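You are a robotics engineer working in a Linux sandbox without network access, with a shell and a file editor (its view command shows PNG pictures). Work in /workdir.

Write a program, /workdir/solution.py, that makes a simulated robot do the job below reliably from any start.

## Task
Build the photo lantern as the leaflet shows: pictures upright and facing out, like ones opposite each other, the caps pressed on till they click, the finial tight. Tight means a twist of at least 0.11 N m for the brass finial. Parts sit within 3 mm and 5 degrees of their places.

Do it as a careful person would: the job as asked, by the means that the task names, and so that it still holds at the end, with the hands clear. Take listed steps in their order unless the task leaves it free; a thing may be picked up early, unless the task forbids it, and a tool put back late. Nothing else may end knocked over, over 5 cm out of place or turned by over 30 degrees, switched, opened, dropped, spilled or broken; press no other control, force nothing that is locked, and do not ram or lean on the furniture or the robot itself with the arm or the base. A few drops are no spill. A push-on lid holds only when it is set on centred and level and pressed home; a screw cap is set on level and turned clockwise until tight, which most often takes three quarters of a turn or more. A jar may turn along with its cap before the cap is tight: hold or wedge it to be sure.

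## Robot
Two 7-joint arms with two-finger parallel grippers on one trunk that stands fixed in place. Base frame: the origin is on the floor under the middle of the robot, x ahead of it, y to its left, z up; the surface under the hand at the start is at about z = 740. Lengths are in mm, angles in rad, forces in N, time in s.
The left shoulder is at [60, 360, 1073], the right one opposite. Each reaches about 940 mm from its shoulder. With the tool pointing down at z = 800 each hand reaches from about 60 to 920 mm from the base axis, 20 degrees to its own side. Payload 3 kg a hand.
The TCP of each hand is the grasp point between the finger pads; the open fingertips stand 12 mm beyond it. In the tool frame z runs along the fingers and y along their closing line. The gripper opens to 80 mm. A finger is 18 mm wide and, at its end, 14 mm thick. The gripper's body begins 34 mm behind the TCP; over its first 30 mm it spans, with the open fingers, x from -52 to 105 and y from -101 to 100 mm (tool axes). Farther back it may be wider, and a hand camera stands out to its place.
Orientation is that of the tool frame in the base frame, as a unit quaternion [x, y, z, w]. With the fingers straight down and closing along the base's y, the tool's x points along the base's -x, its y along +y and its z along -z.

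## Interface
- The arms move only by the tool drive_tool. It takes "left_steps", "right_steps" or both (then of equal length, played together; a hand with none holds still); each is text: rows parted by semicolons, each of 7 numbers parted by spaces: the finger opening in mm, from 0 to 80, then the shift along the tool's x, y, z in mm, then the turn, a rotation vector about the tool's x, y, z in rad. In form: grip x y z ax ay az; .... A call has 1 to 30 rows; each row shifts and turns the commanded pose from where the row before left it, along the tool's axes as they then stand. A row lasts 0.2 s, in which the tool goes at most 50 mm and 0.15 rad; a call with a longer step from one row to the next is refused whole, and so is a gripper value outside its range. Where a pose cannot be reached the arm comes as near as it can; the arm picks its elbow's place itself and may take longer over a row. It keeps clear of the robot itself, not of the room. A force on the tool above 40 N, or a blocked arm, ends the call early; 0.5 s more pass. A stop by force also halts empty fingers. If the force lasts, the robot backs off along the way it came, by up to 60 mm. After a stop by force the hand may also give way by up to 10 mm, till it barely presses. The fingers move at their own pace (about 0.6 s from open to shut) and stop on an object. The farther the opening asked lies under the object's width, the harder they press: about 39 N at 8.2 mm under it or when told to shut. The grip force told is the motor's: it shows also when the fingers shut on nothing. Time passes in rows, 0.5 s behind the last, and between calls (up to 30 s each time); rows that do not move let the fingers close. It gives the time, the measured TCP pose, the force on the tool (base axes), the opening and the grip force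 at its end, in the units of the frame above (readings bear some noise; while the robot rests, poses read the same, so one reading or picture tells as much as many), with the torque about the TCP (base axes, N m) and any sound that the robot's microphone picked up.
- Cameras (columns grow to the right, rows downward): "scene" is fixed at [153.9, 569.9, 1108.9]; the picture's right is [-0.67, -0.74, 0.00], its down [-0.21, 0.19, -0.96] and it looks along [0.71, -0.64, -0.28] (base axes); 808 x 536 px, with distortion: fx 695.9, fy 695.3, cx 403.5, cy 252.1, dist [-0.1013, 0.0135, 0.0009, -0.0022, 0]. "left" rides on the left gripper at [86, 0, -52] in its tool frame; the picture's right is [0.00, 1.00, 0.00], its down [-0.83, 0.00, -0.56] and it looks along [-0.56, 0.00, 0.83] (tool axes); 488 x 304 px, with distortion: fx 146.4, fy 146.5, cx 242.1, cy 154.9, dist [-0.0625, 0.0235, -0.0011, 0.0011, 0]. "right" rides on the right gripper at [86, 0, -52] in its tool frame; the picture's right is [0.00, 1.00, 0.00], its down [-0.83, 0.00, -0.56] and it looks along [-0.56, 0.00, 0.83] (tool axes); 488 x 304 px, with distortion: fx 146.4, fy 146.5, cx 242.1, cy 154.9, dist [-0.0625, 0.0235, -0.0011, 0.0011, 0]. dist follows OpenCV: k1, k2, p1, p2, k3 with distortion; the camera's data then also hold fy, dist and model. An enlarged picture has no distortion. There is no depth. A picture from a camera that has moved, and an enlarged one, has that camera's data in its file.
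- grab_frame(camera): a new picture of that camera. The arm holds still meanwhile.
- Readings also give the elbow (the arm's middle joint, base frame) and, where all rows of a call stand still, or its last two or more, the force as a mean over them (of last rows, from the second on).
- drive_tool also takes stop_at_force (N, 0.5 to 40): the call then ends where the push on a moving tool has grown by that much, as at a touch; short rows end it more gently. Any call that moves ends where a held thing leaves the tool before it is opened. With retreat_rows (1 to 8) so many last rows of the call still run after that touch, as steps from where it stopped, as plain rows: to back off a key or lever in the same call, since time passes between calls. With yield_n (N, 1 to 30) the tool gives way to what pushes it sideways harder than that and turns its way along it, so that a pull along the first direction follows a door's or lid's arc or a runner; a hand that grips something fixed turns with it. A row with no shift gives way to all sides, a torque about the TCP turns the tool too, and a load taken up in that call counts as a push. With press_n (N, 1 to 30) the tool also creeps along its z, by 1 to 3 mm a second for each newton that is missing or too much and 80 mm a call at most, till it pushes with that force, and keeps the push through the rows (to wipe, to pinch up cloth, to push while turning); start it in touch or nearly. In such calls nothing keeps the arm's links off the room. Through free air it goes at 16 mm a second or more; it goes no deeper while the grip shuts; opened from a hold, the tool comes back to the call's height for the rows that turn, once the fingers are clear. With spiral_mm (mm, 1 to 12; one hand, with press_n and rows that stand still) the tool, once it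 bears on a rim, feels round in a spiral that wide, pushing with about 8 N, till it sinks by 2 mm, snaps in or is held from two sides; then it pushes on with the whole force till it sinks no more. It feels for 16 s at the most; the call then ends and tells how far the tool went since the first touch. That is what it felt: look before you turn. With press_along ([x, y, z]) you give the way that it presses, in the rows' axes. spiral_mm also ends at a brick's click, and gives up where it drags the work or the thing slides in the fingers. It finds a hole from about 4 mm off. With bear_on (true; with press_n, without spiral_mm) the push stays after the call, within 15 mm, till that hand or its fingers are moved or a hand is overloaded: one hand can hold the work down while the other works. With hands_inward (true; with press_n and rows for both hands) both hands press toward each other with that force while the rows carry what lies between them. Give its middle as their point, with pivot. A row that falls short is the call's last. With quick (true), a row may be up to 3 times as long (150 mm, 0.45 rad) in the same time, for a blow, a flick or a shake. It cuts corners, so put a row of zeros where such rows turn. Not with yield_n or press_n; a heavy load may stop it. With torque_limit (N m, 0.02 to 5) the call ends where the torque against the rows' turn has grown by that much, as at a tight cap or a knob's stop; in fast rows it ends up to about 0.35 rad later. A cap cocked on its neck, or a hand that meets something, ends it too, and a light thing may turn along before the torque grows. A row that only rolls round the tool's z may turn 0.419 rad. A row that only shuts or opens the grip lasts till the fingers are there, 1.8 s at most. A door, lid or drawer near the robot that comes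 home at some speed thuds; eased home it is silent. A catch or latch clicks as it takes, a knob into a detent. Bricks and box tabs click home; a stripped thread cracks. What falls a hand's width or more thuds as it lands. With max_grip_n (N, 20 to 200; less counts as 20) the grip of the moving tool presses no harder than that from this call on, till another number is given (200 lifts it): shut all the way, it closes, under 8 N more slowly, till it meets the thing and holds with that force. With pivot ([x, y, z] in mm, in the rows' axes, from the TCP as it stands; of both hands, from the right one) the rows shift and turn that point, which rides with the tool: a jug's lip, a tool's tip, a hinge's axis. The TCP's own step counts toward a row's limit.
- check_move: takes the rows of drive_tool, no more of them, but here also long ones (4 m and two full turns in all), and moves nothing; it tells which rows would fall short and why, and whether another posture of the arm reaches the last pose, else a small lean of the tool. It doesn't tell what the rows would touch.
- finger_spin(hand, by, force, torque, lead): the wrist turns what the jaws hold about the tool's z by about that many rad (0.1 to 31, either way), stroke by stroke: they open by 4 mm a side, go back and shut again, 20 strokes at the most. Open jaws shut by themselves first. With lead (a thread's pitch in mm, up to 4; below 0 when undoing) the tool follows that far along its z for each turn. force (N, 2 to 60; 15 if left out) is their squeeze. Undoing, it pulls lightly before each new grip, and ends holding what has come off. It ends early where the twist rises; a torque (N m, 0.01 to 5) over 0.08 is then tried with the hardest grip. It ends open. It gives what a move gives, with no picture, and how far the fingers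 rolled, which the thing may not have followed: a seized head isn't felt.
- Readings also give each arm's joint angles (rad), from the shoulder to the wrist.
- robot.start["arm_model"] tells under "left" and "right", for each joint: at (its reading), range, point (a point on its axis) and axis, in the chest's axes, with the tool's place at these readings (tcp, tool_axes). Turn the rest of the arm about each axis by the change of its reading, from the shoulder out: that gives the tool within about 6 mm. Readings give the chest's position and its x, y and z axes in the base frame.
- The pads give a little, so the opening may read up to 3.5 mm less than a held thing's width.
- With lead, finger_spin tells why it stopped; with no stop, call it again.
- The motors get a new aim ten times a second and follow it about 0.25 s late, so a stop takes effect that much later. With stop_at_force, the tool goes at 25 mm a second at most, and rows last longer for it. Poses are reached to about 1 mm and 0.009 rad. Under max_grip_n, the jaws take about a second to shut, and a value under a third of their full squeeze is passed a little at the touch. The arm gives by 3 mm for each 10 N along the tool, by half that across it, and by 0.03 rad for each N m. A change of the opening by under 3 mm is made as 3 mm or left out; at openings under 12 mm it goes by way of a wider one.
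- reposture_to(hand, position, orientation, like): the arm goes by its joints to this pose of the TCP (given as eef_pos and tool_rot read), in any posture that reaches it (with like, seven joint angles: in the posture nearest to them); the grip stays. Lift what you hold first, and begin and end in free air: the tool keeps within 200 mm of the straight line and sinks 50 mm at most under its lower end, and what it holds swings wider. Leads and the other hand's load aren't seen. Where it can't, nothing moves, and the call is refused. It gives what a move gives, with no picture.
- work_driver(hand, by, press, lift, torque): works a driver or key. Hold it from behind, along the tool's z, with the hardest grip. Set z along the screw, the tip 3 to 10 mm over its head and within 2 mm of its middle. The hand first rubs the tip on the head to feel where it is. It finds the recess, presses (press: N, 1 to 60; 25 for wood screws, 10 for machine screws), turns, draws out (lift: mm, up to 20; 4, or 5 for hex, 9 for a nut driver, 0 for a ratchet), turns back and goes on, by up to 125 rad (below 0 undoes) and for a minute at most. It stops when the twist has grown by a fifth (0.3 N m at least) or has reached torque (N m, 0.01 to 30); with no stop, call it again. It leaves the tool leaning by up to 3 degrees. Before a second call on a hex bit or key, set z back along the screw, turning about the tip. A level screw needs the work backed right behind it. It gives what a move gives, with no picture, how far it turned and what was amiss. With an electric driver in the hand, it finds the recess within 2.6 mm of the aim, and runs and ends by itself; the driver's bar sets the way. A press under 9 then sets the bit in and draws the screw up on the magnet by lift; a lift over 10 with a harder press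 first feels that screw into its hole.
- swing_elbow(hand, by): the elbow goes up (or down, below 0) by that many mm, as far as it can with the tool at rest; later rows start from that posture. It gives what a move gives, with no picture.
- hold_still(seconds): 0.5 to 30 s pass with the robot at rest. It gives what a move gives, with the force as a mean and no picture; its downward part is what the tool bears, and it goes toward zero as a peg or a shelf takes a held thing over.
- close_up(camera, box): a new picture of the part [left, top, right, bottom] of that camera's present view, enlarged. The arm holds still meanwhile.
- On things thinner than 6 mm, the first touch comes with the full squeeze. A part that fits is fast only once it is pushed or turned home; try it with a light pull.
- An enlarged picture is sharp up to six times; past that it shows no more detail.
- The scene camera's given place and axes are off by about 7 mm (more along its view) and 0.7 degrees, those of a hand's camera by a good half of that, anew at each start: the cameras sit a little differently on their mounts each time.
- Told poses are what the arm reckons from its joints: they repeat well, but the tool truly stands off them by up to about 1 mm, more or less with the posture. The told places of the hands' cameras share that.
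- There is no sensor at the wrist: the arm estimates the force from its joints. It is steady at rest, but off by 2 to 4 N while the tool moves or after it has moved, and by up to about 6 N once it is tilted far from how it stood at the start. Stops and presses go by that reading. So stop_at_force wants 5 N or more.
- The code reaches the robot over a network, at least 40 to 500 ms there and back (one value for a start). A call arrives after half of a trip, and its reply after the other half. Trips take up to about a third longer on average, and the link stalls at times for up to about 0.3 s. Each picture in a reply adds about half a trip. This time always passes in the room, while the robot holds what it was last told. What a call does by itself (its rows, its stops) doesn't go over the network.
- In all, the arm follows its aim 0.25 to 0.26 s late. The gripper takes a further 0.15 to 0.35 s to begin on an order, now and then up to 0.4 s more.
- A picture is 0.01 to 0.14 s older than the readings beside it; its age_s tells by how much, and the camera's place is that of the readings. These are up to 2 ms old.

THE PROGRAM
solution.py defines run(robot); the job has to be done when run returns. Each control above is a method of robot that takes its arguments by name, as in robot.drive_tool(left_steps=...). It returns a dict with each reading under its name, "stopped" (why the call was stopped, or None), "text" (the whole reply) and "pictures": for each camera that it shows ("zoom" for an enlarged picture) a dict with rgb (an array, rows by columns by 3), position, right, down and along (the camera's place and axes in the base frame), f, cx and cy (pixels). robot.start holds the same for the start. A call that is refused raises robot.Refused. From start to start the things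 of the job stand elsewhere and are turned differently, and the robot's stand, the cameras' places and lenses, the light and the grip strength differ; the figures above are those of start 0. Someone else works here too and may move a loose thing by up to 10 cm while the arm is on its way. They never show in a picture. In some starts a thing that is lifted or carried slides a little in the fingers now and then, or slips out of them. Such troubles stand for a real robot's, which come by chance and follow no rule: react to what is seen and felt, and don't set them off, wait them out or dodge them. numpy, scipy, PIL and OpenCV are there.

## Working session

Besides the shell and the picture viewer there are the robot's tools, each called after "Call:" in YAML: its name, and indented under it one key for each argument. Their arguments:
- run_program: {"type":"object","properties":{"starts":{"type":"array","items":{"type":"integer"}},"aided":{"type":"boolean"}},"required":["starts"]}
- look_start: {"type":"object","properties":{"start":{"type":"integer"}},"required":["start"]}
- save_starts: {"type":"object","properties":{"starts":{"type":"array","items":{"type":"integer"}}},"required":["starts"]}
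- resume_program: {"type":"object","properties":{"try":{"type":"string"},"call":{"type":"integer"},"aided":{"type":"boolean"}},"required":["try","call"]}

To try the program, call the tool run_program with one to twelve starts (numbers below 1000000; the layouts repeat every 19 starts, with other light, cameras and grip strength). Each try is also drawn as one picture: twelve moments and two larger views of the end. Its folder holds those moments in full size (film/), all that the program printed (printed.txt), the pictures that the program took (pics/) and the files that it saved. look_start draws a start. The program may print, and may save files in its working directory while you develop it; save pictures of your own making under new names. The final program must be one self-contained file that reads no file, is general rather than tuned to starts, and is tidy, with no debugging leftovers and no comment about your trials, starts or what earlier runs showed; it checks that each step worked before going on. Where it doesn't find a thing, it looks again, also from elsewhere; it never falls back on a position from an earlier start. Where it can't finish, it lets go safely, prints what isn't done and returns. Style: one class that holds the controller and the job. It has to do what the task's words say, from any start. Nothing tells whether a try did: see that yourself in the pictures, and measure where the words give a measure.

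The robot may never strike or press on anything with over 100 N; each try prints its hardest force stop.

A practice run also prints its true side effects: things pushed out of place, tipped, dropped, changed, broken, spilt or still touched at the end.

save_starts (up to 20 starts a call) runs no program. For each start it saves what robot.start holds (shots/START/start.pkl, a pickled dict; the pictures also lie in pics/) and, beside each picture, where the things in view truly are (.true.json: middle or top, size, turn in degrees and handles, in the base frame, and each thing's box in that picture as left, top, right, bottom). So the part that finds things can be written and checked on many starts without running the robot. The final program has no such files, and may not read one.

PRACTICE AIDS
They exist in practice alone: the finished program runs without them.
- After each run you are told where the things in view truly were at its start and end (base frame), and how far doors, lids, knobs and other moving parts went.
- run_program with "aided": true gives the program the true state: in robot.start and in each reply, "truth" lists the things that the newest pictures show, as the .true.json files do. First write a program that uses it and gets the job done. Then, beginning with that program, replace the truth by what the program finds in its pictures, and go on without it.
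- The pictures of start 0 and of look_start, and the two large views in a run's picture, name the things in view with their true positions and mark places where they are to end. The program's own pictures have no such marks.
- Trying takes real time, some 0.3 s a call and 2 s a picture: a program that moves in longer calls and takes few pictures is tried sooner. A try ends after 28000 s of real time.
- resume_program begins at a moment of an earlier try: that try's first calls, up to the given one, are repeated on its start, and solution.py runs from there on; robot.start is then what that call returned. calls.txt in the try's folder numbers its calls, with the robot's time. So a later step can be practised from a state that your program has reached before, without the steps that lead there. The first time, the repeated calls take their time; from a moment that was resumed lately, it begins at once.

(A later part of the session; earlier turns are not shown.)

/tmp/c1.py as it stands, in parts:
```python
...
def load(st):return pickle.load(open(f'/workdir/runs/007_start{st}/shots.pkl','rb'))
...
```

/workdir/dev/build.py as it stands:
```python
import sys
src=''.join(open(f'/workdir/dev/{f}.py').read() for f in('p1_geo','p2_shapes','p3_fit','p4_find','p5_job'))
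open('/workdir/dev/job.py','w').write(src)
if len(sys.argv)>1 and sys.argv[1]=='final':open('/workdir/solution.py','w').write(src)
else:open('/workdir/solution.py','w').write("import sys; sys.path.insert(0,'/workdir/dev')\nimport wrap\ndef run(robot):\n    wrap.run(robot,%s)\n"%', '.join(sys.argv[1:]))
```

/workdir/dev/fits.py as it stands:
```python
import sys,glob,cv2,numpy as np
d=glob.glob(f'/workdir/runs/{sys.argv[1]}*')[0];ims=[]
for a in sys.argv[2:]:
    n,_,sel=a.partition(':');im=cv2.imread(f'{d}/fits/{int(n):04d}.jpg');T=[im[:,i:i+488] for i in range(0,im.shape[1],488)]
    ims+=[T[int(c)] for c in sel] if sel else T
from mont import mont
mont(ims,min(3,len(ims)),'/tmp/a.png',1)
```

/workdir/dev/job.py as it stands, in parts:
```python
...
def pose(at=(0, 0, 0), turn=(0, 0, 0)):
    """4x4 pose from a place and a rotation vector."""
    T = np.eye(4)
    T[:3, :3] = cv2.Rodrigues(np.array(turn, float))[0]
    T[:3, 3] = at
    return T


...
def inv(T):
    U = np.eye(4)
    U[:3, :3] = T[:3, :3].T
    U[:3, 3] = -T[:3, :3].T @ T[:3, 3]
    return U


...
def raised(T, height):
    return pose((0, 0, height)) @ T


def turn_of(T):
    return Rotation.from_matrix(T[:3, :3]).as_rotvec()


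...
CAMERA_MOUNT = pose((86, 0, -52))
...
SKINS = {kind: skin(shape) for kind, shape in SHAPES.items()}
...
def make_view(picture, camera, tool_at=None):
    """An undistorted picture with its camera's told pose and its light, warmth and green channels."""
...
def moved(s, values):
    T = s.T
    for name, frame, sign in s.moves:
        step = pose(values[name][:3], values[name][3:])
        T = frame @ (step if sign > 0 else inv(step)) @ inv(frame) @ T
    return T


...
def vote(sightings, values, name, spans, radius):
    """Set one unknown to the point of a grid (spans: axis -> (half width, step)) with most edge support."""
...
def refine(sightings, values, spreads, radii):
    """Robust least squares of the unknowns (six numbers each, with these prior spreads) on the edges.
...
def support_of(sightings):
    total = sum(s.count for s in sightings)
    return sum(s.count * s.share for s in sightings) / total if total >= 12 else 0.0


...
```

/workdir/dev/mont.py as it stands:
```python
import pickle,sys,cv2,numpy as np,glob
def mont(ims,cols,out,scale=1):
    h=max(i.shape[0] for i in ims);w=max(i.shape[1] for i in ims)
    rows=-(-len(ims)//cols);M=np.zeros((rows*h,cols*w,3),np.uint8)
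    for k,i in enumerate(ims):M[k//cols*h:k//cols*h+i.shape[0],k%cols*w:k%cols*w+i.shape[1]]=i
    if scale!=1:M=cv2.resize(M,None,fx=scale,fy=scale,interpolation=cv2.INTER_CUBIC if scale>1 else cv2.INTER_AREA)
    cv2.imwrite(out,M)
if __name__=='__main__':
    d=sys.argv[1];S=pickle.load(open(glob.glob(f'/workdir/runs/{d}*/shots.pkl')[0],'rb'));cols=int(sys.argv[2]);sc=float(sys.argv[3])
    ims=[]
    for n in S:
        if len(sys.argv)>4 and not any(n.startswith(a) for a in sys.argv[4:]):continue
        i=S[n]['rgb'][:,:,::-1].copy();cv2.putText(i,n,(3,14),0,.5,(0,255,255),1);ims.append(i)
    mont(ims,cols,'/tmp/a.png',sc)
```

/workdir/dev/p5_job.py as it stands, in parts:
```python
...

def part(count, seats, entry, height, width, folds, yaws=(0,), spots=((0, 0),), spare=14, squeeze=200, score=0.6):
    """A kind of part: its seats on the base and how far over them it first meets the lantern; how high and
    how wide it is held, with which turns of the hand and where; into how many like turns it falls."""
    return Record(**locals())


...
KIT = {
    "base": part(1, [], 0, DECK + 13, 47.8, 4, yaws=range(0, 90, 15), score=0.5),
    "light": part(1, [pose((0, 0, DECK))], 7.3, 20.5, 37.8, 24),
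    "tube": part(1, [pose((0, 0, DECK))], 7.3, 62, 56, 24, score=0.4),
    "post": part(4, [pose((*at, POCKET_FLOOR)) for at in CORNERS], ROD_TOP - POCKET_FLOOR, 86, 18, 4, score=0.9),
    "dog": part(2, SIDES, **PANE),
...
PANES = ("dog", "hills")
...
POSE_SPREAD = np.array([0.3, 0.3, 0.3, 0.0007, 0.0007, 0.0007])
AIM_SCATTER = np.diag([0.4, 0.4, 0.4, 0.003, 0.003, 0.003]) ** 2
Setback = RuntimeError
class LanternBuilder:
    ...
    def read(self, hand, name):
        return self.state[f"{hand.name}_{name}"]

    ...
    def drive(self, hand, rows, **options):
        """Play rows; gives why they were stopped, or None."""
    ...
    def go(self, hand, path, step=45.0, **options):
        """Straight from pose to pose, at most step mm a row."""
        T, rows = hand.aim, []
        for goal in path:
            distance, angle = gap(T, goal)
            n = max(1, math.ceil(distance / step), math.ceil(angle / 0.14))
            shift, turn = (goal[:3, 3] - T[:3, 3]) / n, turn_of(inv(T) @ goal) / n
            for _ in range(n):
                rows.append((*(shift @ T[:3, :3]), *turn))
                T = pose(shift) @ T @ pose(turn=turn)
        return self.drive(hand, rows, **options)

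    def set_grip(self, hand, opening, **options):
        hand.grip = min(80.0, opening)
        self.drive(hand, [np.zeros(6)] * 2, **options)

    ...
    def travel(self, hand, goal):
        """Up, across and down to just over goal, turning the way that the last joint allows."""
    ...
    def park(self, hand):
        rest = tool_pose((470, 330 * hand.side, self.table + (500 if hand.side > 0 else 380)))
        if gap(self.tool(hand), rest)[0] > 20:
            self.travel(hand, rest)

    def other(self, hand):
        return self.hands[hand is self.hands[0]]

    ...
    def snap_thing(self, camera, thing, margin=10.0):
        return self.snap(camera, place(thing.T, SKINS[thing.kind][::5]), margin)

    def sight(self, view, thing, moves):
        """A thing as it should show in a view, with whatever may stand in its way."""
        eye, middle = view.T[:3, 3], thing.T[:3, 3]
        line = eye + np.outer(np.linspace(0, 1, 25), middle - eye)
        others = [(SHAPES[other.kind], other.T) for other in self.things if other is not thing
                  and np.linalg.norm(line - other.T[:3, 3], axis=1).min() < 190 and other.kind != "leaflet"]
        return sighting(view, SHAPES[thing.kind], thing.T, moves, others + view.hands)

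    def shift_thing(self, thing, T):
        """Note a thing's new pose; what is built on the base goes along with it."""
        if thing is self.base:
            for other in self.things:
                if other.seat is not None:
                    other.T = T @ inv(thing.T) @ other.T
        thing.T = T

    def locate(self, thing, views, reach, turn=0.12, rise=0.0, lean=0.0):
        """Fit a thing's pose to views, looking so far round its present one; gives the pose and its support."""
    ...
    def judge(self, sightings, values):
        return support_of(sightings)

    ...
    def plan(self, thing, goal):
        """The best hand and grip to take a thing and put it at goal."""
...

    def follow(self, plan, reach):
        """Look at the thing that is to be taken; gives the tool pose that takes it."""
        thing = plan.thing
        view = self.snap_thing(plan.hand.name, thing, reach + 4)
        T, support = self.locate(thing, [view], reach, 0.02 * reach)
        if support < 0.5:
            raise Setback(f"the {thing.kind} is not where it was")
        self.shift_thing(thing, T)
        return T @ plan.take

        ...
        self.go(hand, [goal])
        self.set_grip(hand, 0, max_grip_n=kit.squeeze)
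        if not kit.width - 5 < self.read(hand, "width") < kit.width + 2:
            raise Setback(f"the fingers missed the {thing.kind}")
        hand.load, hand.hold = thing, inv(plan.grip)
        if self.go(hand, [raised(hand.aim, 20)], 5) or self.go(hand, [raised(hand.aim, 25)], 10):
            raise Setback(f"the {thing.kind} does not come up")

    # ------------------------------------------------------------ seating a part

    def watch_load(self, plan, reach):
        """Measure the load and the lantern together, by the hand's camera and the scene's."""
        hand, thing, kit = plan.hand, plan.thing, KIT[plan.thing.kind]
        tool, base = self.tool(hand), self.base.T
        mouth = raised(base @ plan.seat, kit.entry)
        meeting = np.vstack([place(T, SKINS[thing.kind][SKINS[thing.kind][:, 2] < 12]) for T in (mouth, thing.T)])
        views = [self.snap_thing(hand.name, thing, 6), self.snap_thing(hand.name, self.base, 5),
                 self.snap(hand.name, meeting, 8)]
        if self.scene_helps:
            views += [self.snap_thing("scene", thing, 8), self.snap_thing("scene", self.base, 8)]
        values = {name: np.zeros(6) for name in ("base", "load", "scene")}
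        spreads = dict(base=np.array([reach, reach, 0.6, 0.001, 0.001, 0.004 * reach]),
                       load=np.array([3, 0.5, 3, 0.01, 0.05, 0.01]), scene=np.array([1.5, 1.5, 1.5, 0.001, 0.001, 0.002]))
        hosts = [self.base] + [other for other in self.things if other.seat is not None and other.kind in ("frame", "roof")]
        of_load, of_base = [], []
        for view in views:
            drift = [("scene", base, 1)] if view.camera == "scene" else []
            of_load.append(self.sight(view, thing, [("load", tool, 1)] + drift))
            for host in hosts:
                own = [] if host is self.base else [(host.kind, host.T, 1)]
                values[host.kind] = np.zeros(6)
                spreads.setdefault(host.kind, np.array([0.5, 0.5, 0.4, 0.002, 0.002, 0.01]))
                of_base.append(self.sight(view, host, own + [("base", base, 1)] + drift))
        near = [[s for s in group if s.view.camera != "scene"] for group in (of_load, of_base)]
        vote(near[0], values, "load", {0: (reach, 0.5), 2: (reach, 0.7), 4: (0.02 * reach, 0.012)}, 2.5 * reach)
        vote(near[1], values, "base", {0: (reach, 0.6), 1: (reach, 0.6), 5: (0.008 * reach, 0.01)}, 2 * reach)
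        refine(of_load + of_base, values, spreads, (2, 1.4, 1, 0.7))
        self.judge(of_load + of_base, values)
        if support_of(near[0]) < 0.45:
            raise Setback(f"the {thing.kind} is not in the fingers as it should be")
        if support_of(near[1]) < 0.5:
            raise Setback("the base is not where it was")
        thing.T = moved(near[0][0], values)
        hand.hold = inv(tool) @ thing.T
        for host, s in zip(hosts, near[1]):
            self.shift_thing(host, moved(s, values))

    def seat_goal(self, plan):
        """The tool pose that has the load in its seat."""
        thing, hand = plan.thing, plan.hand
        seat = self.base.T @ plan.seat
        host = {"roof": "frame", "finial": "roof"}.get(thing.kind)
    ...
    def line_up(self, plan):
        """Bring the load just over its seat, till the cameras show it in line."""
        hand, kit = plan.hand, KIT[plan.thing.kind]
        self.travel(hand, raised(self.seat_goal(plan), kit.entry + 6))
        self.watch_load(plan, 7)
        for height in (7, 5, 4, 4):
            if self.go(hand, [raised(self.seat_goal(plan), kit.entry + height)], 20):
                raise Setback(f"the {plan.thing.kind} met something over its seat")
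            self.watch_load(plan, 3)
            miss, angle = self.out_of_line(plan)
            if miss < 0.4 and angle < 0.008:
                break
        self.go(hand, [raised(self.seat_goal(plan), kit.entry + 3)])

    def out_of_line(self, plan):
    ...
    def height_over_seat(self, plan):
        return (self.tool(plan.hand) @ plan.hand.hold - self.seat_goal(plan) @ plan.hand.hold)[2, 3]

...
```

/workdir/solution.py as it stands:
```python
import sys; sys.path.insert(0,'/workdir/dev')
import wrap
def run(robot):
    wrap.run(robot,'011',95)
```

```bash
cd /workdir/runs/015_start0 && grep -E "^(====|PLAN)|lowered|lower<|line_up n" log.txt | cut -c1-170 | head -48; echo; awk '/==== dog/{c++} c>=1' log.txt | grep -v "^    aim" | cut -c1-250
```

```text
==== tube call 95 real 0
PLAN tube left cost 3.1 from [637.75 287.99 740.  ] seat [ 0.  0. 24.] tilt 5 spot [ 0.    0.   62.74] yaw -45>-94 stretch 485 684 lean -0 (0.0s)
#106 t105.9 l travel<line_up n10  p[759.3,21.8,948.8] F[0.9,0.4,-0.9] Mz0.21 w56.0/39.3 q1.04,-0.98  
#112 t108.9 l line_up n6  p[758.4,22.6,842.0] F[1.1,0.9,1.0] Mz0.07 w56.0/39.3 q1.09,-0.96  
#118 t110.9 l line_up n1  p[759.1,22.4,839.3] F[0.6,-1.0,0.5] Mz0.12 w56.0/39.3 q1.08,-0.96  
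#124 t112.9 l line_up n1  p[758.4,23.4,837.3] F[0.6,0.3,-1.0] Mz0.05 w56.0/38.9 q1.09,-0.96  
#125 t115.1 l lower<lower n8 {'stop_at_force': 7} p[759.2,22.7,827.5] F[-0.1,-0.4,3.9] Mz0.3 w56.0/39.6 q1.08,-0.96  
  lowered 0.60 (0.014475024753779703, 0.0004887471604623452)
==== post call 128 real 41
PLAN post right cost 8.7 from [865.36 -91.77 752.06] seat [45. 45. 20.] tilt -30 spot [ 0.    0.   88.96] yaw 183>176 stretch 679 699 lean -0 (1.1s)
#140 t137.8 r travel<line_up n6  p[807.4,63.7,976.1] F[-1.9,2.8,-1.0] Mz-0.22 w17.6/39.5 q0.94,-2.14  
#146 t139.8 r line_up n1  p[807.1,65.2,963.7] F[-1.4,2.4,-0.8] Mz-0.11 w17.6/39.2 q0.94,-2.13  
#152 t141.6 r line_up n1  p[807.5,65.2,959.8] F[-0.8,2.2,-0.3] Mz0.0 w17.6/39.1 q0.94,-2.13  
#153 t143.6 r lower<lower n7 {'stop_at_force': 7} p[807.4,64.4,950.4] F[-1.4,2.6,1.0] Mz0.0 w17.6/39.2 q0.93,-2.11  
#154 t146.2 r lower<lower n10 {'stop_at_force': 7} p[808.3,64.6,902.9] F[-2.5,1.7,-0.5] Mz0.07 w17.6/39.3 q0.92,-2.08  
#155 t148.8 r lower<lower n10 {'stop_at_force': 7} p[807.5,64.8,854.4] F[-1.4,1.6,-0.3] Mz0.08 w17.6/39.2 q0.89,-2.06  
#156 t150.6 r lower<lower n6 {'stop_at_force': 7} p[807.7,64.5,847.2] F[-0.3,1.3,-0.2] Mz0.16 w17.6/38.7 q0.88,-2.05  
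  lowered -1.36 (0.01297477789133637, 0.00021219051565473176)
==== post call 159 real 92
PLAN post right cost 6.7 from [ 867.26 -147.4   752.03] seat [ 45. -45.  20.] tilt 25 spot [ 0.    0.   88.73] yaw 5>86 stretch 673 690 lean 0 (0.6s)
#170 t172.9 r travel<line_up n22  p[800.2,-24.6,974.5] F[-0.1,-0.2,-0.6] Mz0.07 w17.6/38.7 q1.02,-1.06  
#176 t174.9 r line_up n1  p[800.8,-24.7,962.8] F[-0.7,-0.4,-1.8] Mz0.12 w17.6/38.8 q1.02,-1.07  
#182 t176.8 r line_up n1  p[800.9,-24.5,959.6] F[-1.1,-0.4,-1.5] Mz0.15 w17.6/38.7 q1.03,-1.07  
#183 t178.8 r lower<lower n7 {'stop_at_force': 7} p[801.0,-24.5,950.3] F[-1.4,-0.1,-1.3] Mz0.16 w17.6/38.9 q1.03,-1.07  
#184 t181.4 r lower<lower n10 {'stop_at_force': 7} p[801.4,-24.2,903.1] F[0.6,0.4,-0.8] Mz0.22 w17.6/39.1 q1.05,-1.09  
#185 t184.0 r lower<lower n10 {'stop_at_force': 7} p[800.7,-24.4,855.5] F[-0.3,0.6,-0.8] Mz0.15 w17.6/38.9 q1.04,-1.11  
#186 t185.8 r lower<lower n6 {'stop_at_force': 7} p[800.9,-24.3,847.8] F[-0.2,-0.6,1.3] Mz0.16 w17.6/39.3 q1.03,-1.11  
  lowered -0.61 (0.06816615959942378, 0.0003514720872298567)
==== post call 189 real 148
PLAN post right cost 5.3 from [ 869.75 -203.27  752.  ] seat [-45.  45.  20.] tilt 15 spot [ 0.    0.   87.94] yaw -0>-4 stretch 689 660 lean -0 (0.3s)
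#200 t202.7 r travel<line_up n10  p[718.7,71.2,973.0] F[-1.2,0.6,-0.3] Mz0.04 w17.6/39.1 q1.24,0.86  
#206 t204.6 r line_up n1  p[720.1,70.1,962.3] F[-1.9,0.4,0.8] Mz0.09 w17.6/38.9 q1.25,0.86  
#212 t206.4 r line_up n1  p[717.8,71.5,960.9] F[-1.3,1.0,-1.0] Mz0.0 w17.6/38.5 q1.25,0.87  
#218 t208.3 r line_up n1  p[717.7,71.4,958.3] F[-1.0,1.0,-0.6] Mz0.07 w17.6/38.8 q1.26,0.87  
#224 t210.0 r line_up n1  p[717.7,71.5,958.5] F[-0.9,1.0,-0.6] Mz0.07 w17.6/38.9 q1.26,0.87  
#225 t211.8 r lower<lower n6 {'stop_at_force': 7} p[718.1,71.4,949.4] F[-0.2,0.8,-0.7] Mz0.17 w17.6/39.1 q1.26,0.87  
#226 t214.4 r lower<lower n10 {'stop_at_force': 7} p[718.0,71.3,901.7] F[1.9,1.1,-1.1] Mz0.05 w17.6/38.8 q1.28,0.89  
#227 t216.9 r lower<lower n10 {'stop_at_force': 7} p[718.3,70.6,855.8] F[1.2,2.6,0.3] Mz0.12 w17.6/38.6 q1.28,0.91  
#228 t219.0 r lower<lower n6 {'stop_at_force': 7} p[718.1,70.9,847.2] F[-0.7,1.3,1.1] Mz0.01 w17.6/38.9 q1.27,0.91 stopped in row 6 (right hand): the force on the tool ch
  lowered -0.26 (0.4129999999567072, 0.0011490578831713347)
==== post call 231 real 208
PLAN post right cost 4.0 from [ 871.73 -258.53  752.02] seat [-45. -45.  20.] tilt 15 spot [ 0.    0.   87.94] yaw 2>86 stretch 682 622 lean 0 (0.1s)
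#242 t237.6 r travel<line_up n22  p[711.2,-18.6,974.2] F[0.4,1.0,0.4] Mz0.0 w17.6/38.8 q1.49,-0.93  
#248 t239.6 r line_up n1  p[711.9,-17.3,962.1] F[0.0,1.8,-0.7] Mz0.18 w17.6/39.4 q1.49,-0.92  
#254 t241.5 r line_up n1  p[711.6,-17.0,958.9] F[0.3,1.7,0.2] Mz0.2 w17.6/39.0 q1.49,-0.92  
#255 t243.5 r lower<lower n7 {'stop_at_force': 7} p[711.6,-16.8,949.6] F[0.5,1.2,0.7] Mz0.17 w17.6/39.3 q1.50,-0.92  
#256 t246.1 r lower<lower n10 {'stop_at_force': 7} p[711.7,-17.7,901.8] F[-1.7,1.3,-0.1] Mz0.05 w17.6/38.9 q1.51,-0.92  
#257 t248.6 r lower<lower n10 {'stop_at_force': 7} p[711.9,-17.5,854.7] F[-4.2,0.6,0.4] Mz0.11 w17.6/38.9 q1.51,-0.91  

==== dog call 296 real 284
PLAN dog left cost 10.2 from [747.23 310.4  747.95] seat [45. -0. 24.] tilt 20 spot [  0.   -18.    86.88] yaw 90>-94 stretch 611 705 lean -1 (3.6s)
#297 t280.3 r travel<park<take n13  p[470.6,-330.0,1120.9] F[-1.5,-0.5,-0.2] Mz-0.02 w27.7/0.0 q2.40,-0.12  
#298 t283.5 l travel<take n13  p[745.5,290.8,899.7] F[-0.9,-0.9,1.3] Mz-0.28 w12.0/0.0 q1.56,1.46  
  fit58 locate<follow 0.91 l0.91/80 thing=[ 0.44  0.47  0.    0.   -9.15 18.49]
#300 t284.7 l take n2  p[745.1,292.1,864.0] F[1.0,-0.7,0.3] Mz0.2 w12.0/0.0 q1.57,1.48  
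  fit59 locate<follow 0.97 l0.97/60 thing=[ 0.72  0.15 -0.   -0.   -7.68 -1.84]
#302 t286.6 l take n1 {'stop_at_force': 9} p[745.5,291.6,834.8] F[0.3,0.7,0.2] Mz0.14 w12.0/0.0 q1.57,1.48  
  fit60 locate<follow 0.73 l0.73/37 thing=[-1.01  1.06  0.03 -0.   10.02  0.41]
#304 t287.5 l take n1  p[745.2,293.1,834.7] F[-0.2,-0.7,-1.6] Mz0.04 w12.0/0.1 q1.56,1.48  
#305 t288.9 l set_grip<take n2 {'max_grip_n': 200} p[745.2,292.8,834.7] F[2.8,-0.6,-1.6] Mz0.09 w1.1/39.2 q1.56,1.48  
#306 t290.4 l take n4  p[745.5,293.1,855.5] F[-1.8,0.6,-0.4] Mz-0.19 w1.1/39.6 q1.57,1.47  
#307 t292.4 l take n3  p[746.1,292.7,879.4] F[-1.7,-0.1,-0.5] Mz0.0 w1.1/38.5 q1.57,1.48  
#308 t299.1 l travel<line_up n30  p[782.5,135.2,972.0] F[0.0,-0.8,-0.2] Mz0.25 w1.1/39.3 q1.57,-0.50  
#309 t303.3 l travel<line_up n17  p[804.5,36.8,972.9] F[-0.8,0.8,-1.2] Mz0.0 w1.1/39.1 q0.76,-1.55  
  fit61 watch_load<line_up 0.68 l0.99/69 l1.00/40 l1.00/76 s0.32/257 s0.44/16 l0.58/31 l1.00/41 l1.00/34 s0.73/11 s1.00/54 base=[-0.2  -1.04  0.28  0.11 -0.01  0.16] load=[-1.91 -0.21  0.89 -3.44 30.44 -2.71] scene=[ 0.48 -0.31 -0.39 -0.02 -0.32 -0.1
#315 t305.3 l line_up n2  p[805.6,37.3,946.1] F[-0.2,2.2,-1.2] Mz0.3 w1.1/39.4 q0.79,-1.59  
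  fit62 watch_load<line_up 0.96 l1.00/72 l1.00/46 l1.00/87 s0.93/249 s0.89/61 l1.00/16 l1.00/42 l1.00/23 s0.87/46 s1.00/54 base=[ 0.12 -0.08  0.14  0.24 -0.09 -0.09] load=[  2.3   -0.04  -1.58  -1.26 -31.06   0.31] scene=[ 0.45 -0.31 -0.53 -0.23 -0.2
  line 0.21 31.2
#321 t307.3 l line_up n1  p[806.1,35.4,943.1] F[0.6,2.5,-1.4] Mz0.21 w1.1/38.9 q0.75,-1.57  
  fit63 watch_load<line_up 0.87 l1.00/66 l1.00/44 l1.00/85 s0.82/258 s0.51/65 l0.82/17 l1.00/42 l0.81/26 s0.94/47 s1.00/54 base=[ 0.47  0.84 -0.07  0.    0.01  0.09] load=[-0.17 -0.1  -0.06 -1.49  5.37  3.62] scene=[ 0.16 -1.24 -0.57 -0.19 -0.28 -0.6
  line 0.76 6.5
#327 t309.1 l line_up n1  p[806.5,35.7,942.0] F[0.4,0.8,-1.4] Mz0.18 w1.1/39.1 q0.75,-1.57  
  fit64 watch_load<line_up 0.97 l1.00/67 l1.00/44 l1.00/85 s0.95/254 s0.94/66 l1.00/16 l1.00/42 l1.00/25 s0.89/54 s1.00/54 base=[-0.37 -0.83 -0.04  0.3  -0.13 -0.75] load=[ 0.22  0.04 -0.36  0.73 -6.68 -1.68] scene=[ 0.53 -0.36 -0.54 -0.15 -0.28  0.2
  line 0.54 7.1
#333 t310.9 l line_up n1  p[805.7,35.1,942.6] F[-0.8,-0.6,-1.8] Mz0.15 w1.1/39.3 q0.76,-1.57  
  fit65 watch_load<line_up 0.80 l1.00/64 l1.00/44 l1.00/85 s0.56/253 s0.71/65 l1.00/17 l1.00/42 l1.00/25 s0.83/48 s1.00/54 base=[-0.19  0.19  0.2  -0.05  0.04  0.48] load=[-1.34  0.02  0.93  2.14 -0.82 -1.84] scene=[ 0.1  -0.12 -0.39 -0.31 -0.24 -0.2
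  line 2.02 2.7
#339 t313.0 l line_up n1  p[805.7,36.8,941.8] F[-0.9,1.4,-0.8] Mz0.33 w1.1/39.5 q0.78,-1.58  
#340 t315.1 l lower<lower n7 {'stop_at_force': 7} p[806.3,37.6,932.6] F[1.2,-0.7,-0.9] Mz0.23 w1.1/38.9 q0.79,-1.59  
#341 t317.3 l lower<lower n8 {'stop_at_force': 7} p[805.3,37.4,893.8] F[-0.6,0.6,-2.3] Mz0.18 w1.1/38.7 q0.81,-1.62  
#342 t319.5 l lower<lower n8 {'stop_at_force': 7} p[805.7,37.6,857.8] F[0.8,1.3,0.2] Mz0.25 w1.1/39.2 q0.81,-1.64  
#343 t321.3 l lower<lower n6 {'stop_at_force': 7} p[805.7,37.7,851.0] F[0.6,0.6,2.9] Mz0.39 w1.1/38.5 q0.80,-1.64  
  line 0.09 0.6
  lowered 0.62 (0.08595083748410508, 0.0006054907087880211)
#344 t322.5 l set_grip<let_go n2  p[805.7,37.8,849.2] F[-1.1,-0.7,0.2] Mz0.22 w12.3/0.0 q0.80,-1.64  
#345 t323.4 l let_go n2  p[805.9,37.9,879.4] F[0.2,0.4,-0.9] Mz-0.09 w12.3/0.1 q0.81,-1.63  
  fit66 locate<confirm 1.00 l1.00/16 thing=[-0.07  0.   -0.58 -0.05 -1.44 -2.69]
==== dog call 346 real 344
PLAN dog left cost 7.3 from [833.73 199.09 747.99] seat [-45.   0.  24.] tilt 15 spot [ 0.   18.   86.44] yaw -90>-94 stretch 702 623 lean -2 (0.2s)
#347 t326.4 l travel<take n6  p[837.1,216.2,901.3] F[0.2,0.3,0.5] Mz-0.05 w12.3/0.0 q0.84,-1.73  
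  fit67 locate<follow 0.75 l0.75/61 thing=[  2.02   0.96   0.    -0.   -19.81  -1.55]
#349 t328.3 l take n2  p[837.0,218.5,864.2] F[0.2,1.9,-0.5] Mz0.21 w12.3/0.1 q0.90,-1.77  
  fit68 locate<follow 0.79 l0.79/96 thing=[  1.01  -0.92   0.01   0.   -17.07   3.01]
#351 t330.2 l take n1 {'stop_at_force': 9} p[836.4,218.0,834.4] F[-0.2,0.7,-0.5] Mz0.01 w12.3/0.0 q0.93,-1.80  
  fit69 locate<follow 0.55 l0.55/55 thing=[  1.55   0.01   0.    -0.   -18.7   63.62]
#353 t331.1 l take n1  p[835.6,217.9,834.0] F[-0.4,-0.1,-1.3] Mz0.15 w12.3/0.0 q1.00,-1.77  
#354 t332.4 l set_grip<take n2 {'max_grip_n': 200} p[835.4,217.6,834.3] F[-1.3,0.9,-0.4] Mz0.11 w1.1/39.2 q1.00,-1.77  
#355 t333.8 l take n4  p[836.1,217.3,854.8] F[-0.4,1.1,-0.5] Mz-0.09 w1.1/39.1 q1.00,-1.76  
#356 t334.9 l take n3  p[835.9,216.8,879.0] F[-1.9,2.0,-1.6] Mz0.08 w1.1/38.9 q1.01,-1.75  
#357 t337.3 l travel<line_up n9  p[715.9,43.9,972.3] F[1.3,-0.5,-1.0] Mz0.36 w1.1/38.5 q1.42,-1.70  
  fit70 watch_load<line_up 0.65 l0.88/65 l0.89/45 l0.97/78 s0.35/257 s0.48/64 l0.66/32 l1.00/32 l1.00/22 s0.74/19 s1.00/43 base=[ 0.33  0.99  0.15 -0.33 -0.02 -0.04] load=[-5.74 -0.15  5.17 -0.61 74.87  1.82] scene=[-0.7  -0.75 -0.33 -0.16 -0.43 -0.1
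#363 t339.4 l line_up n2  p[718.4,51.4,957.8] F[-1.5,0.3,15.3] Mz0.28 w1.1/39.0 q1.46,-1.77  
  fit71 watch_load<line_up 0.54 l0.55/66 l0.69/45 l0.87/83 s0.35/256 s0.38/80 l1.00/10 l1.00/33 l1.00/22 s0.66/50 s0.31/42 base=[-0.29 -0.17  0.37 -0.27  0.    0.05] load=[ -4.37   0.4    1.43   4.42   8.44 -16.88] scene=[-1.37  0.34 -0.33 -0.08 -0.4
  line 4.98 15.7
#369 t341.2 l line_up n1  p[716.9,52.9,957.8] F[-3.1,-7.5,33.9] Mz0.22 w1.1/38.7 q1.48,-1.81  
  fit72 watch_load<line_up 0.51 l0.89/74 l0.93/46 l0.95/87 s0.27/246 s0.16/81 l0.65/34 l0.85/33 l0.73/22 s0.56/45 s0.00/42 base=[-0.67  0.78 -0.05 -0.14  0.23  0.1 ] load=[ -0.31   0.4    0.77   1.15 -18.28 -12.5 ] scene=[-0.88  0.23 -0.76  0.03 -0.2
  line 7.36 28.7
#375 t343.0 l line_up n1  p[717.8,52.6,954.6] F[0.7,0.9,-1.7] Mz0.28 w1.1/39.2 q1.48,-1.80 stopped in row 1 (left hand): the force on the tool passed its limit at 55 N (the readings {'stops so far': '1, the hardest at 55 N'}
    TEXT stops so far: 1, the hardest at 55 N | stopped in row 1 (left hand): the force on the tool passed its limit at 55 N (the readings are from after the stop); the commanded pose is now the measured one
Traceback (most recent call last):
  File "/workdir/dev/wrap.py", line 70, in run
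    else:b.build()
         ~~~~~~~^^
  File "/workdir/dev/job.py", line 1248, in build
    self.install(kind)
    ~~~~~~~~~~~~^^^^^^
  File "/workdir/dev/wrap.py", line 62, in install
    return super().install(kind)
           ~~~~~~~~~~~~~~~^^^^^^
  File "/workdir/dev/job.py", line 1228, in install
    self.line_up(plan)
    ~~~~~~~~~~~~^^^^^^
  File "/workdir/dev/job.py", line 1184, in line_up
    raise Setback(f"the {plan.thing.kind} met something over its seat")
RuntimeError: the dog met something over its seat

END real 371.192822933197
```

```bash
cd /workdir/dev && cat > /tmp/r1.py <<'E'
import sys;sys.path.insert(0,'/workdir/dev')
from wrap import *
f=open(open('/workdir/runs/015_start0/rec.txt').read(),'rb');pickle.load(f)
while True:
    try:n,nm,k,r=pickle.load(f)
    except EOFError:break
    if n==316:print(list(r),r['text'])
    if 308<n<335 or 139<n<146:
        if nm=='drive_tool':
            h='left' if 'left_steps' in k else 'right';print(n,r['t'],r[h+'_eef_pos'],r[h+'_joint angles'])
        elif k.get('camera')!='scene':
            p=r['pictures']['zoom'];v=make_view(p,'left');print('   ',n,(v.told@inv(CAMERA_MOUNT))[:3,3],np.round(turn_of(v.told)*1e3,1),p.get('age_s'),k['box'],p['f'])
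E
python3 /tmp/r1.py
```

```text
140 137.8 [807.4, 63.7, 976.1] [0.311, 1.023, 0.485, 0.937, -0.89, 0.927, -2.138]
    141 [809.33  63.69 976.63] [ 2110.  -2264.6   -84.9] 0.113 [176, 176, 308, 258] 522.0
    142 [809.23  63.8  976.62] [ 2110.3 -2264.6   -85. ] 0.123 [197, 157, 347, 250] 459.3
    143 [809.23  63.79 976.52] [ 2110.3 -2264.5   -85. ] 0.109 [201, 163, 283, 213] 857.7
309 303.3 [804.5, 36.8, 972.9] [-2.513, -1.117, 2.41, 0.757, 1.005, 1.41, -1.553]
    310 [805.33  36.59 972.72] [2195.2  -81.3  -39. ] 0.1 [140, 103, 349, 233] 329.1
    311 [805.36  36.58 972.55] [2194.9  -80.8  -39. ] 0.119 [102, 26, 306, 153] 336.0
    312 [805.39  36.57 972.57] [2194.7  -80.6  -38.9] 0.106 [171, 80, 317, 171] 477.0
315 305.3 [805.6, 37.3, 946.1] [-2.512, -1.136, 2.426, 0.794, 1.037, 1.372, -1.595]
['stopped', 'text', '2.28 times; it has an f, cx and cy of its own', 'pictures'] 2.28 times; it has an f, cx and cy of its own
    316 [806.61  37.42 945.84] [2166.5  -85.7  -46.7] 0.109 [141, 102, 347, 231] 334.0
    317 [806.52  37.43 945.82] [2166.8  -85.6  -46.5] 0.109 [86, 28, 310, 167] 305.5
    318 [806.53  37.43 945.82] [2166.8  -85.6  -46.5] 0.118 [183, 94, 305, 170] 574.5
321 307.3 [806.1, 35.4, 943.1] [-2.517, -1.161, 2.419, 0.754, 1.023, 1.384, -1.571]
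    322 [806.56  34.78 942.68] [2191.6  -85.1  -49.5] 0.105 [139, 102, 349, 233] 327.4
    323 [806.57  34.67 943.  ] [2191.4  -85.4  -48.9] 0.115 [86, 32, 309, 171] 306.9
    324 [806.58  34.77 942.88] [2191.5  -85.3  -48.9] 0.124 [184, 96, 304, 171] 584.8
327 309.1 [806.5, 35.7, 942.0] [-2.52, -1.162, 2.419, 0.75, 1.025, 1.384, -1.571]
    328 [807.3   35.97 942.08] [2191.6  -84.4  -49.5] 0.115 [139, 102, 349, 233] 327.4
    329 [807.31  35.97 942.17] [2191.7  -84.3  -49.4] 0.115 [85, 31, 309, 171] 305.6
    330 [807.31  36.07 942.27] [2191.7  -84.4  -49.3] 0.124 [184, 96, 304, 171] 584.8
333 310.9 [805.7, 35.1, 942.6] [-2.515, -1.159, 2.417, 0.757, 1.025, 1.382, -1.573]
    334 [806.81  35.07 942.49] [2191.4  -84.9  -48.8] 0.118 [139, 103, 349, 234] 327.2
```

```bash
cd /workdir/dev && cat > /tmp/r2.py <<'E'
import sys;sys.path.insert(0,'/workdir/dev')
from wrap import *
for s in (0,1,2,3):
    S=pickle.load(open(f'/workdir/shots/{s}/start.pkl','rb'))
    for h in('left','right'):
        T=pose(S[h+'_eef_pos'],Rotation.from_quat(S[h+'_tool_rot']).as_rotvec());v=make_view(S['pictures'][h],h);M=inv(T)@v.told
        print(s,h,M[:3,3],turn_of(inv(CAMERA_MOUNT)@M)*1e3,S[h+'_tool_rot'])
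f=open(open('/workdir/runs/015_start0/rec.txt').read(),'rb');pickle.load(f);A={'left':[],'right':[]}
while True:
    try:n,nm,k,r=pickle.load(f)
    except EOFError:break
    if nm=='drive_tool':last=r;i=0
    elif nm=='close_up' and k['camera']!='scene':
        h=k['camera'];T=pose(last[h+'_eef_pos'],Rotation.from_quat(last[h+'_tool_rot']).as_rotvec());M=inv(T)@make_view(r['pictures']['zoom'],h).told
        A[h].append([n,i,*M[:3,3],*turn_of(inv(CAMERA_MOUNT)@M)*1e3]);i+=1
for h in A:
    a=np.array(A[h]);print(h,len(a),np.median(a[:,2:],0),a[:,2:].std(0),abs(a[:,2:]-np.median(a[:,2:],0)).max(0))
    d=[a[j+2,2:]-a[j,2:] for j in range(len(a)-2) if a[j,1]==0 and a[j+2,1]==2];print('  first->third',np.std(d,0),np.abs(d).max(0))
    d=[a[j+2,2:]-a[j+1,2:] for j in range(len(a)-2) if a[j,1]==0 and a[j+2,1]==2];print('  second->third',np.std(d,0),np.abs(d).max(0))
E
python3 /tmp/r2.py
```

```text
0 left [ 85.6  -0.3 -52.3] [0.   0.94 0.11] [0.0, 1.0, 0.0, 0.0]
0 right [ 85.    0.4 -52.4] [-0.5   1.53  0.2 ] [0.0, 1.0, 0.0, 0.0]
1 left [ 86.9  -0.6 -52.2] [ 1.3  -0.01 -0.5 ] [0.0, 1.0, 0.0, 0.0]
1 right [ 86.4  -0.8 -52.4] [ 1.72 -1.09 -0.39] [0.0, 1.0, 0.0, 0.0]
2 left [ 87.3   -0.17 -52.3 ] [ 0.14 -0.23 -0.58] [0.001, 1.0, 0.0, 0.0]
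2 right [ 86.9  -0.8 -52.5] [ 1.   -0.96 -0.1 ] [0.0, 1.0, 0.0, 0.0]
3 left [ 87.3    0.03 -52.  ] [-0.22 -0.85 -1.6 ] [0.001, 1.0, 0.0, 0.0]
3 right [ 87.3  -0.7 -52.7] [ 0.14 -1.77 -0.1 ] [0.0, 1.0, 0.0, 0.0]
left 44 [ 86.03   0.67 -52.03   1.69   1.19  -0.98] [0.36 0.39 0.22 1.02 1.03 1.28] [0.93 1.41 0.65 3.32 2.93 2.62]
  first->third [0.19 0.07 0.15 0.3  0.57 0.45] [0.66 0.22 0.28 0.65 1.72 1.44]
  second->third [0.13 0.08 0.1  0.13 0.15 0.15] [0.38 0.27 0.2  0.28 0.47 0.43]
right 61 [ 85.86  -0.48 -52.29   0.07   0.77  -0.5 ] [0.92 0.89 0.46 0.98 1.24 1.14] [2.05 1.55 1.34 2.21 3.04 3.02]
  first->third [0.18 0.14 0.2  0.25 0.37 0.43] [0.62 0.35 0.48 0.79 0.82 0.99]
  second->third [0.09 0.11 0.05 0.11 0.19 0.11] [0.32 0.38 0.12 0.3  0.53 0.24]
```

```bash
cd /workdir/dev && python3 fits.py 015 67 68 69 70:0234 62:03
```

```text
(no output)
```

View /tmp/a.png

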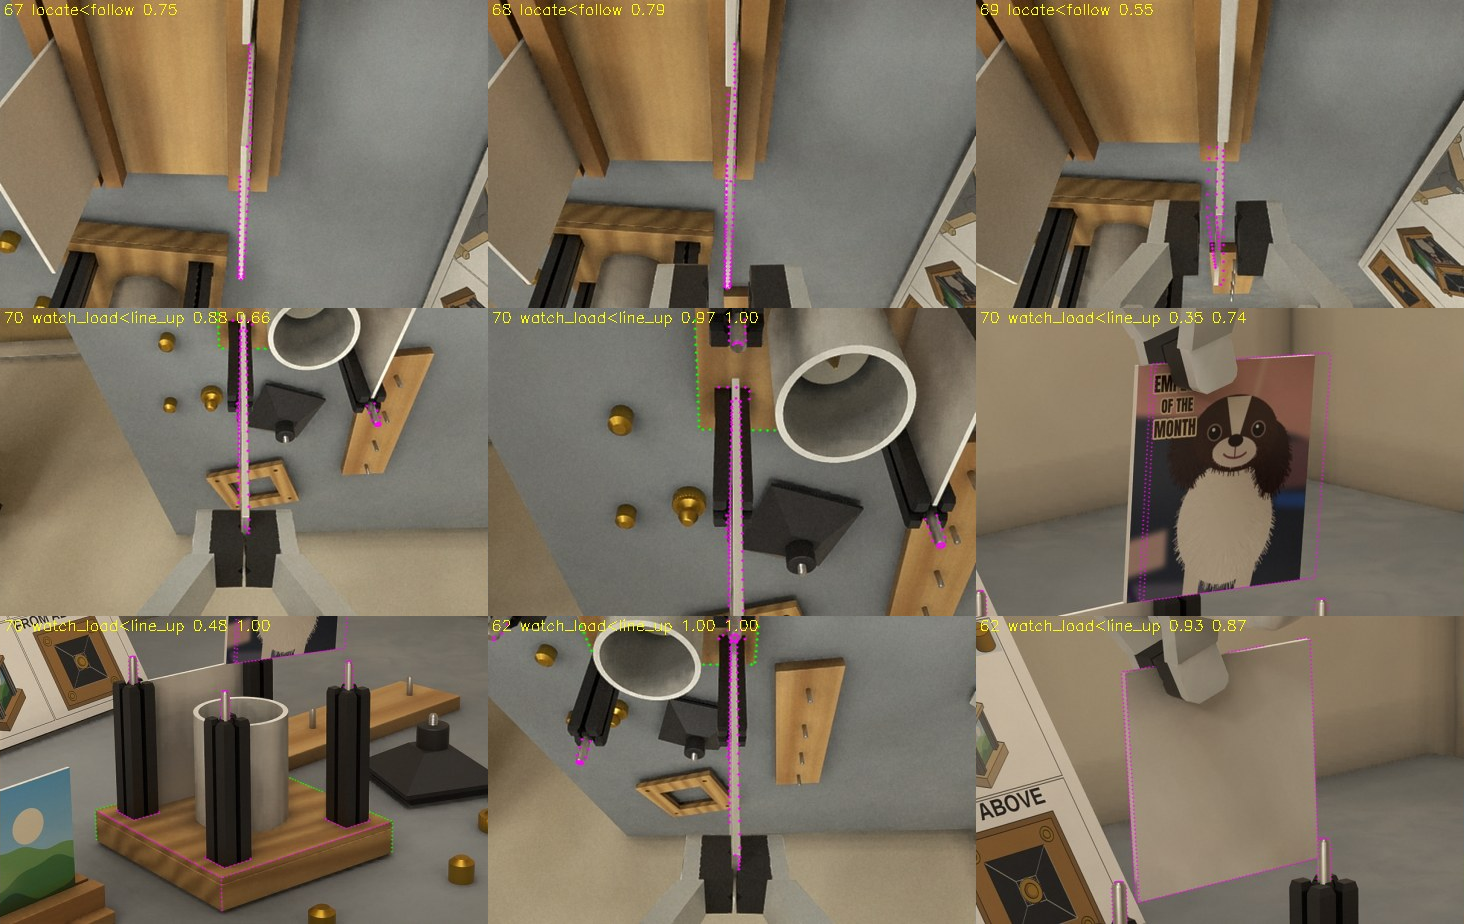

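```bash
cd /workdir/dev && python3 - <<'E'
s=open('p5_job.py').read()
s=s.replace('''                T = pose(shift) @ T @ pose(turn=turn)
        return self.drive(hand, rows, **options)''','''                T = pose(shift) @ T @ pose(turn=turn)
        return self.drive(hand, rows + [np.zeros(6)] * (0 if options else 2), **options)''')
a=s.index("    def follow(self, plan, reach):");b=s.index("    # ------------------------------------------------------------ seating a part")
s=s[:a]+'''    def follow(self, plan, views, reach):
        """Look at the thing that is to be taken; gives the tool pose that takes it."""
        thing = plan.thing
        views.append(self.snap_thing(plan.hand.name, thing, reach + 4))
        T, support = self.locate(thing, views, reach, 0.015 * reach)
        if support < 0.5:
            raise Setback(f"the {thing.kind} is not where it was")
        self.shift_thing(thing, T)
        return T @ plan.take

    def take(self, plan):
        hand, thing, kit = plan.hand, plan.thing, KIT[plan.thing.kind]
        self.park(self.other(hand))
        hand.grip = min(80.0, kit.width + kit.spare)
        goal, views = thing.T @ plan.take, []
        if thing.kind in PANES:
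            self.travel(hand, pose(-80 * thing.T[:3, 0]) @ goal)
            goal = self.follow(plan, views, 8)
        self.travel(hand, goal)
        goal = self.follow(plan, views, 4 if views else 8)
        over = SKINS[thing.kind][:, 2].max() - kit.height + 22
        if self.go(hand, [raised(goal, over)], 30):
            raise Setback(f"the hand met something over the {thing.kind}")
        goal = self.follow(plan, views, 3)
        if self.go(hand, [goal], 30, stop_at_force=9):
            raise Setback(f"the hand met something over the {thing.kind}")
        self.set_grip(hand, 0)
        if not kit.width - 5 < self.read(hand, "width") < kit.width + 2:
            raise Setback(f"the fingers missed the {thing.kind}")
        hand.load, hand.hold = thing, inv(plan.grip)
        if self.go(hand, [raised(hand.aim, 20)], 5):
            raise Setback(f"the {thing.kind} does not come up")

'''+s[b:]
a=s.index("        values = {name: np.zeros(6) for name in (\"base\", \"load\", \"scene\")}");b=s.index("        thing.T = moved(near[0][0], values)")
s=s[:a]+'''        values = {name: np.zeros(6) for name in ("base", "load", "scene")}
        spreads = dict(base=np.array([reach, reach, 0.6, 0.001, 0.001, 0.004 * reach]), load=HELD_FAST,
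                       scene=np.array([1.5, 1.5, 1.5, 0.001, 0.001, 0.002]))
        hosts = [self.base] + [other for other in self.things if other.seat is not None and other.kind in ("frame", "roof")]
        of_load, of_base = [], []
        for view in views:
            drift = [("scene", base, 1)] if view.camera == "scene" else []
            of_load.append(self.sight(view, thing, [("load", tool, 1)] + drift))
            for host in hosts:
                own = [] if host is self.base else [(host.kind, host.T, 1)]
                values[host.kind] = np.zeros(6)
                spreads.setdefault(host.kind, np.array([0.5, 0.5, 0.4, 0.002, 0.002, 0.01]))
                of_base.append(self.sight(view, host, own + [("base", base, 1)] + drift))
        near = [[s for s in group if s.view.camera != "scene"] for group in (of_load, of_base)]
        vote(near[1], values, "base", {0: (reach, 0.6), 1: (reach, 0.6), 5: (0.008 * reach, 0.01)}, 2 * reach)
        refine(of_base, values, spreads, (2.5, 1.6))
        refine(of_load + of_base, values, spreads, (2, 1.4, 1, 0.7))
        support = support_of(of_load)
        self.judge(of_load + of_base, values)
        if support < 0.8:
            slid = dict(values, load=np.zeros(6))
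            vote(of_load, slid, "load", {0: (10, 0.6), 2: (12, 0.7), 4: (0.15, 0.012)}, 24)
            refine(of_load + of_base, slid, dict(spreads, load=HELD_LOOSELY), (2, 1.4, 1, 0.7))
            self.judge(of_load + of_base, slid)
            if support_of(of_load) > support + 0.08:
                values, support = slid, support_of(of_load)
        if support < 0.45:
            raise Setback(f"the {thing.kind} is not in the fingers as it should be")
        if support_of(near[1]) < 0.5:
            raise Setback("the base is not where it was")
'''+s[b:]
s=s.replace("AIM_SCATTER = np.diag","HELD_FAST = np.array([0.7, 0.3, 0.7, 0.004, 0.006, 0.004])\nHELD_LOOSELY = np.array([6, 0.5, 8, 0.01, 0.1, 0.01])\nAIM_SCATTER = np.diag")
s=s.replace('''        for height in (7, 5, 4, 4):
            if self.go(hand, [raised(self.seat_goal(plan), kit.entry + height)], 20):
                raise Setback(f"the {plan.thing.kind} met something over its seat")
''','''        if self.height_over_seat(plan) > kit.entry + 35:
            self.go(hand, [raised(self.seat_goal(plan), kit.entry + 20)], 25)
        for height in (6, 5, 4, 4):
            if self.go(hand, [raised(self.seat_goal(plan), kit.entry + height)], 20, stop_at_force=8):
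                raise Setback(f"the {plan.thing.kind} met something over its seat")
            self.drive(hand, [np.zeros(6)])
''')
s=s.replace("        self.go(hand, [raised(self.seat_goal(plan), kit.entry + 3)])\n","        self.go(hand, [raised(self.seat_goal(plan), kit.entry + 3)], stop_at_force=8)\n")
s=s.replace(", squeeze=200","")
open('p5_job.py','w').write(s)
E
python3 build.py "'015',296"
```

```text
(no output)
```

Call:
resume_program:
  try: "015_start0"
  call: 296

```text
start 0: the program ran to its end; ended at 384 s after 120 calls; force stops 0; side effects: ln pane1 is still touched; picture: runs/016_start0/film.png
truly, at the start (base frame, mm): lantern base middle [760.0, 23.0, 804.0], turned -94.0 degrees; battery tea light middle [678.0, 147.0, 760.0], turned -170.0 degrees; diffuser tube middle [638.0, 288.0, 775.0], turned -160.0 degrees; top frame middle [718.0, -317.0, 752.0], turned -74.0 degrees; lantern roof middle [755.0, -146.0, 766.0], turned -112.0 degrees; corner post middle [868.0, -92.0, 798.0], turned -87.0 degrees; dog picture pane middle [747.0, 311.0, 791.0], turned -89.0 degrees; corner post middle [871.0, -148.0, 798.0], turned -87.0 degrees; hills picture pane middle [749.0, 199.0, 791.0], turned -89.0 degrees; corner post middle [873.0, -204.0, 798.0], turned -87.0 degrees; dog picture pane middle [839.0, 200.0, 791.0], turned -89.0 degrees; corner post middle [876.0, -260.0, 798.0], turned -87.0 degrees; hills picture pane middle [837.0, 312.0, 791.0], turned -89.0 degrees; push cap middle [650.0, 65.0, 747.0], turned 170.0 degrees; push cap middle [603.0, 85.0, 747.0], turned 170.0 degrees; push cap middle [641.0, -40.0, 747.0], turned 147.0 degrees
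truly, at the end (base frame, mm): lantern base middle [760.0, 22.0, 804.0], turned -94.0 degrees; battery tea light middle [760.0, 23.0, 784.0], turned 110.0 degrees; diffuser tube middle [759.0, 23.0, 799.0], turned 151.0 degrees; top frame middle [718.0, -317.0, 752.0], turned -74.0 degrees; lantern roof middle [755.0, -146.0, 766.0], turned -112.0 degrees; corner post middle [808.0, 64.0, 805.0], turned -93.0 degrees; dog picture pane middle [805.0, 18.0, 807.0], turned 85.0 degrees; corner post middle [801.0, -26.0, 805.0], turned -5.0 degrees; hills picture pane middle [772.0, 70.0, 901.0], turned 176.0 degrees; corner post middle [718.0, 70.0, 805.0], turned -95.0 degrees; dog picture pane middle [715.0, 26.0, 807.0], turned -94.0 degrees; corner post middle [712.0, -19.0, 805.0], turned -4.0 degrees; hills picture pane middle [837.0, 312.0, 791.0], turned -89.0 degrees; push cap middle [650.0, 65.0, 747.0], turned 170.0 degrees; push cap middle [603.0, 85.0, 747.0], turned 170.0 degrees; push cap middle [641.0, -40.0, 747.0], turned 147.0 degrees
dog [-0.   0.  -0.6] 1.0
dog [ 0.2  0.  -0.3] 1.0
nd)
    ~~~~~~~~~~~~^^^^^^
  File "/workdir/dev/wrap.py", line 62, in install
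    return super().install(kind)
           ~~~~~~~~~~~~~~~^^^^^^
  File "/workdir/dev/job.py", line 1244, in install
    self.line_up(plan)
    ~~~~~~~~~~~~^^^^^^
  File "/workdir/dev/job.py", line 1201, in line_up
    self.watch_load(plan, 3)
    ~~~~~~~~~~~~~~~^^^^^^^^^
  File "/workdir/dev/job.py", line 1171, in watch_load
    raise Setback("the base is not where it was")
RuntimeError: the base is not where it was
```

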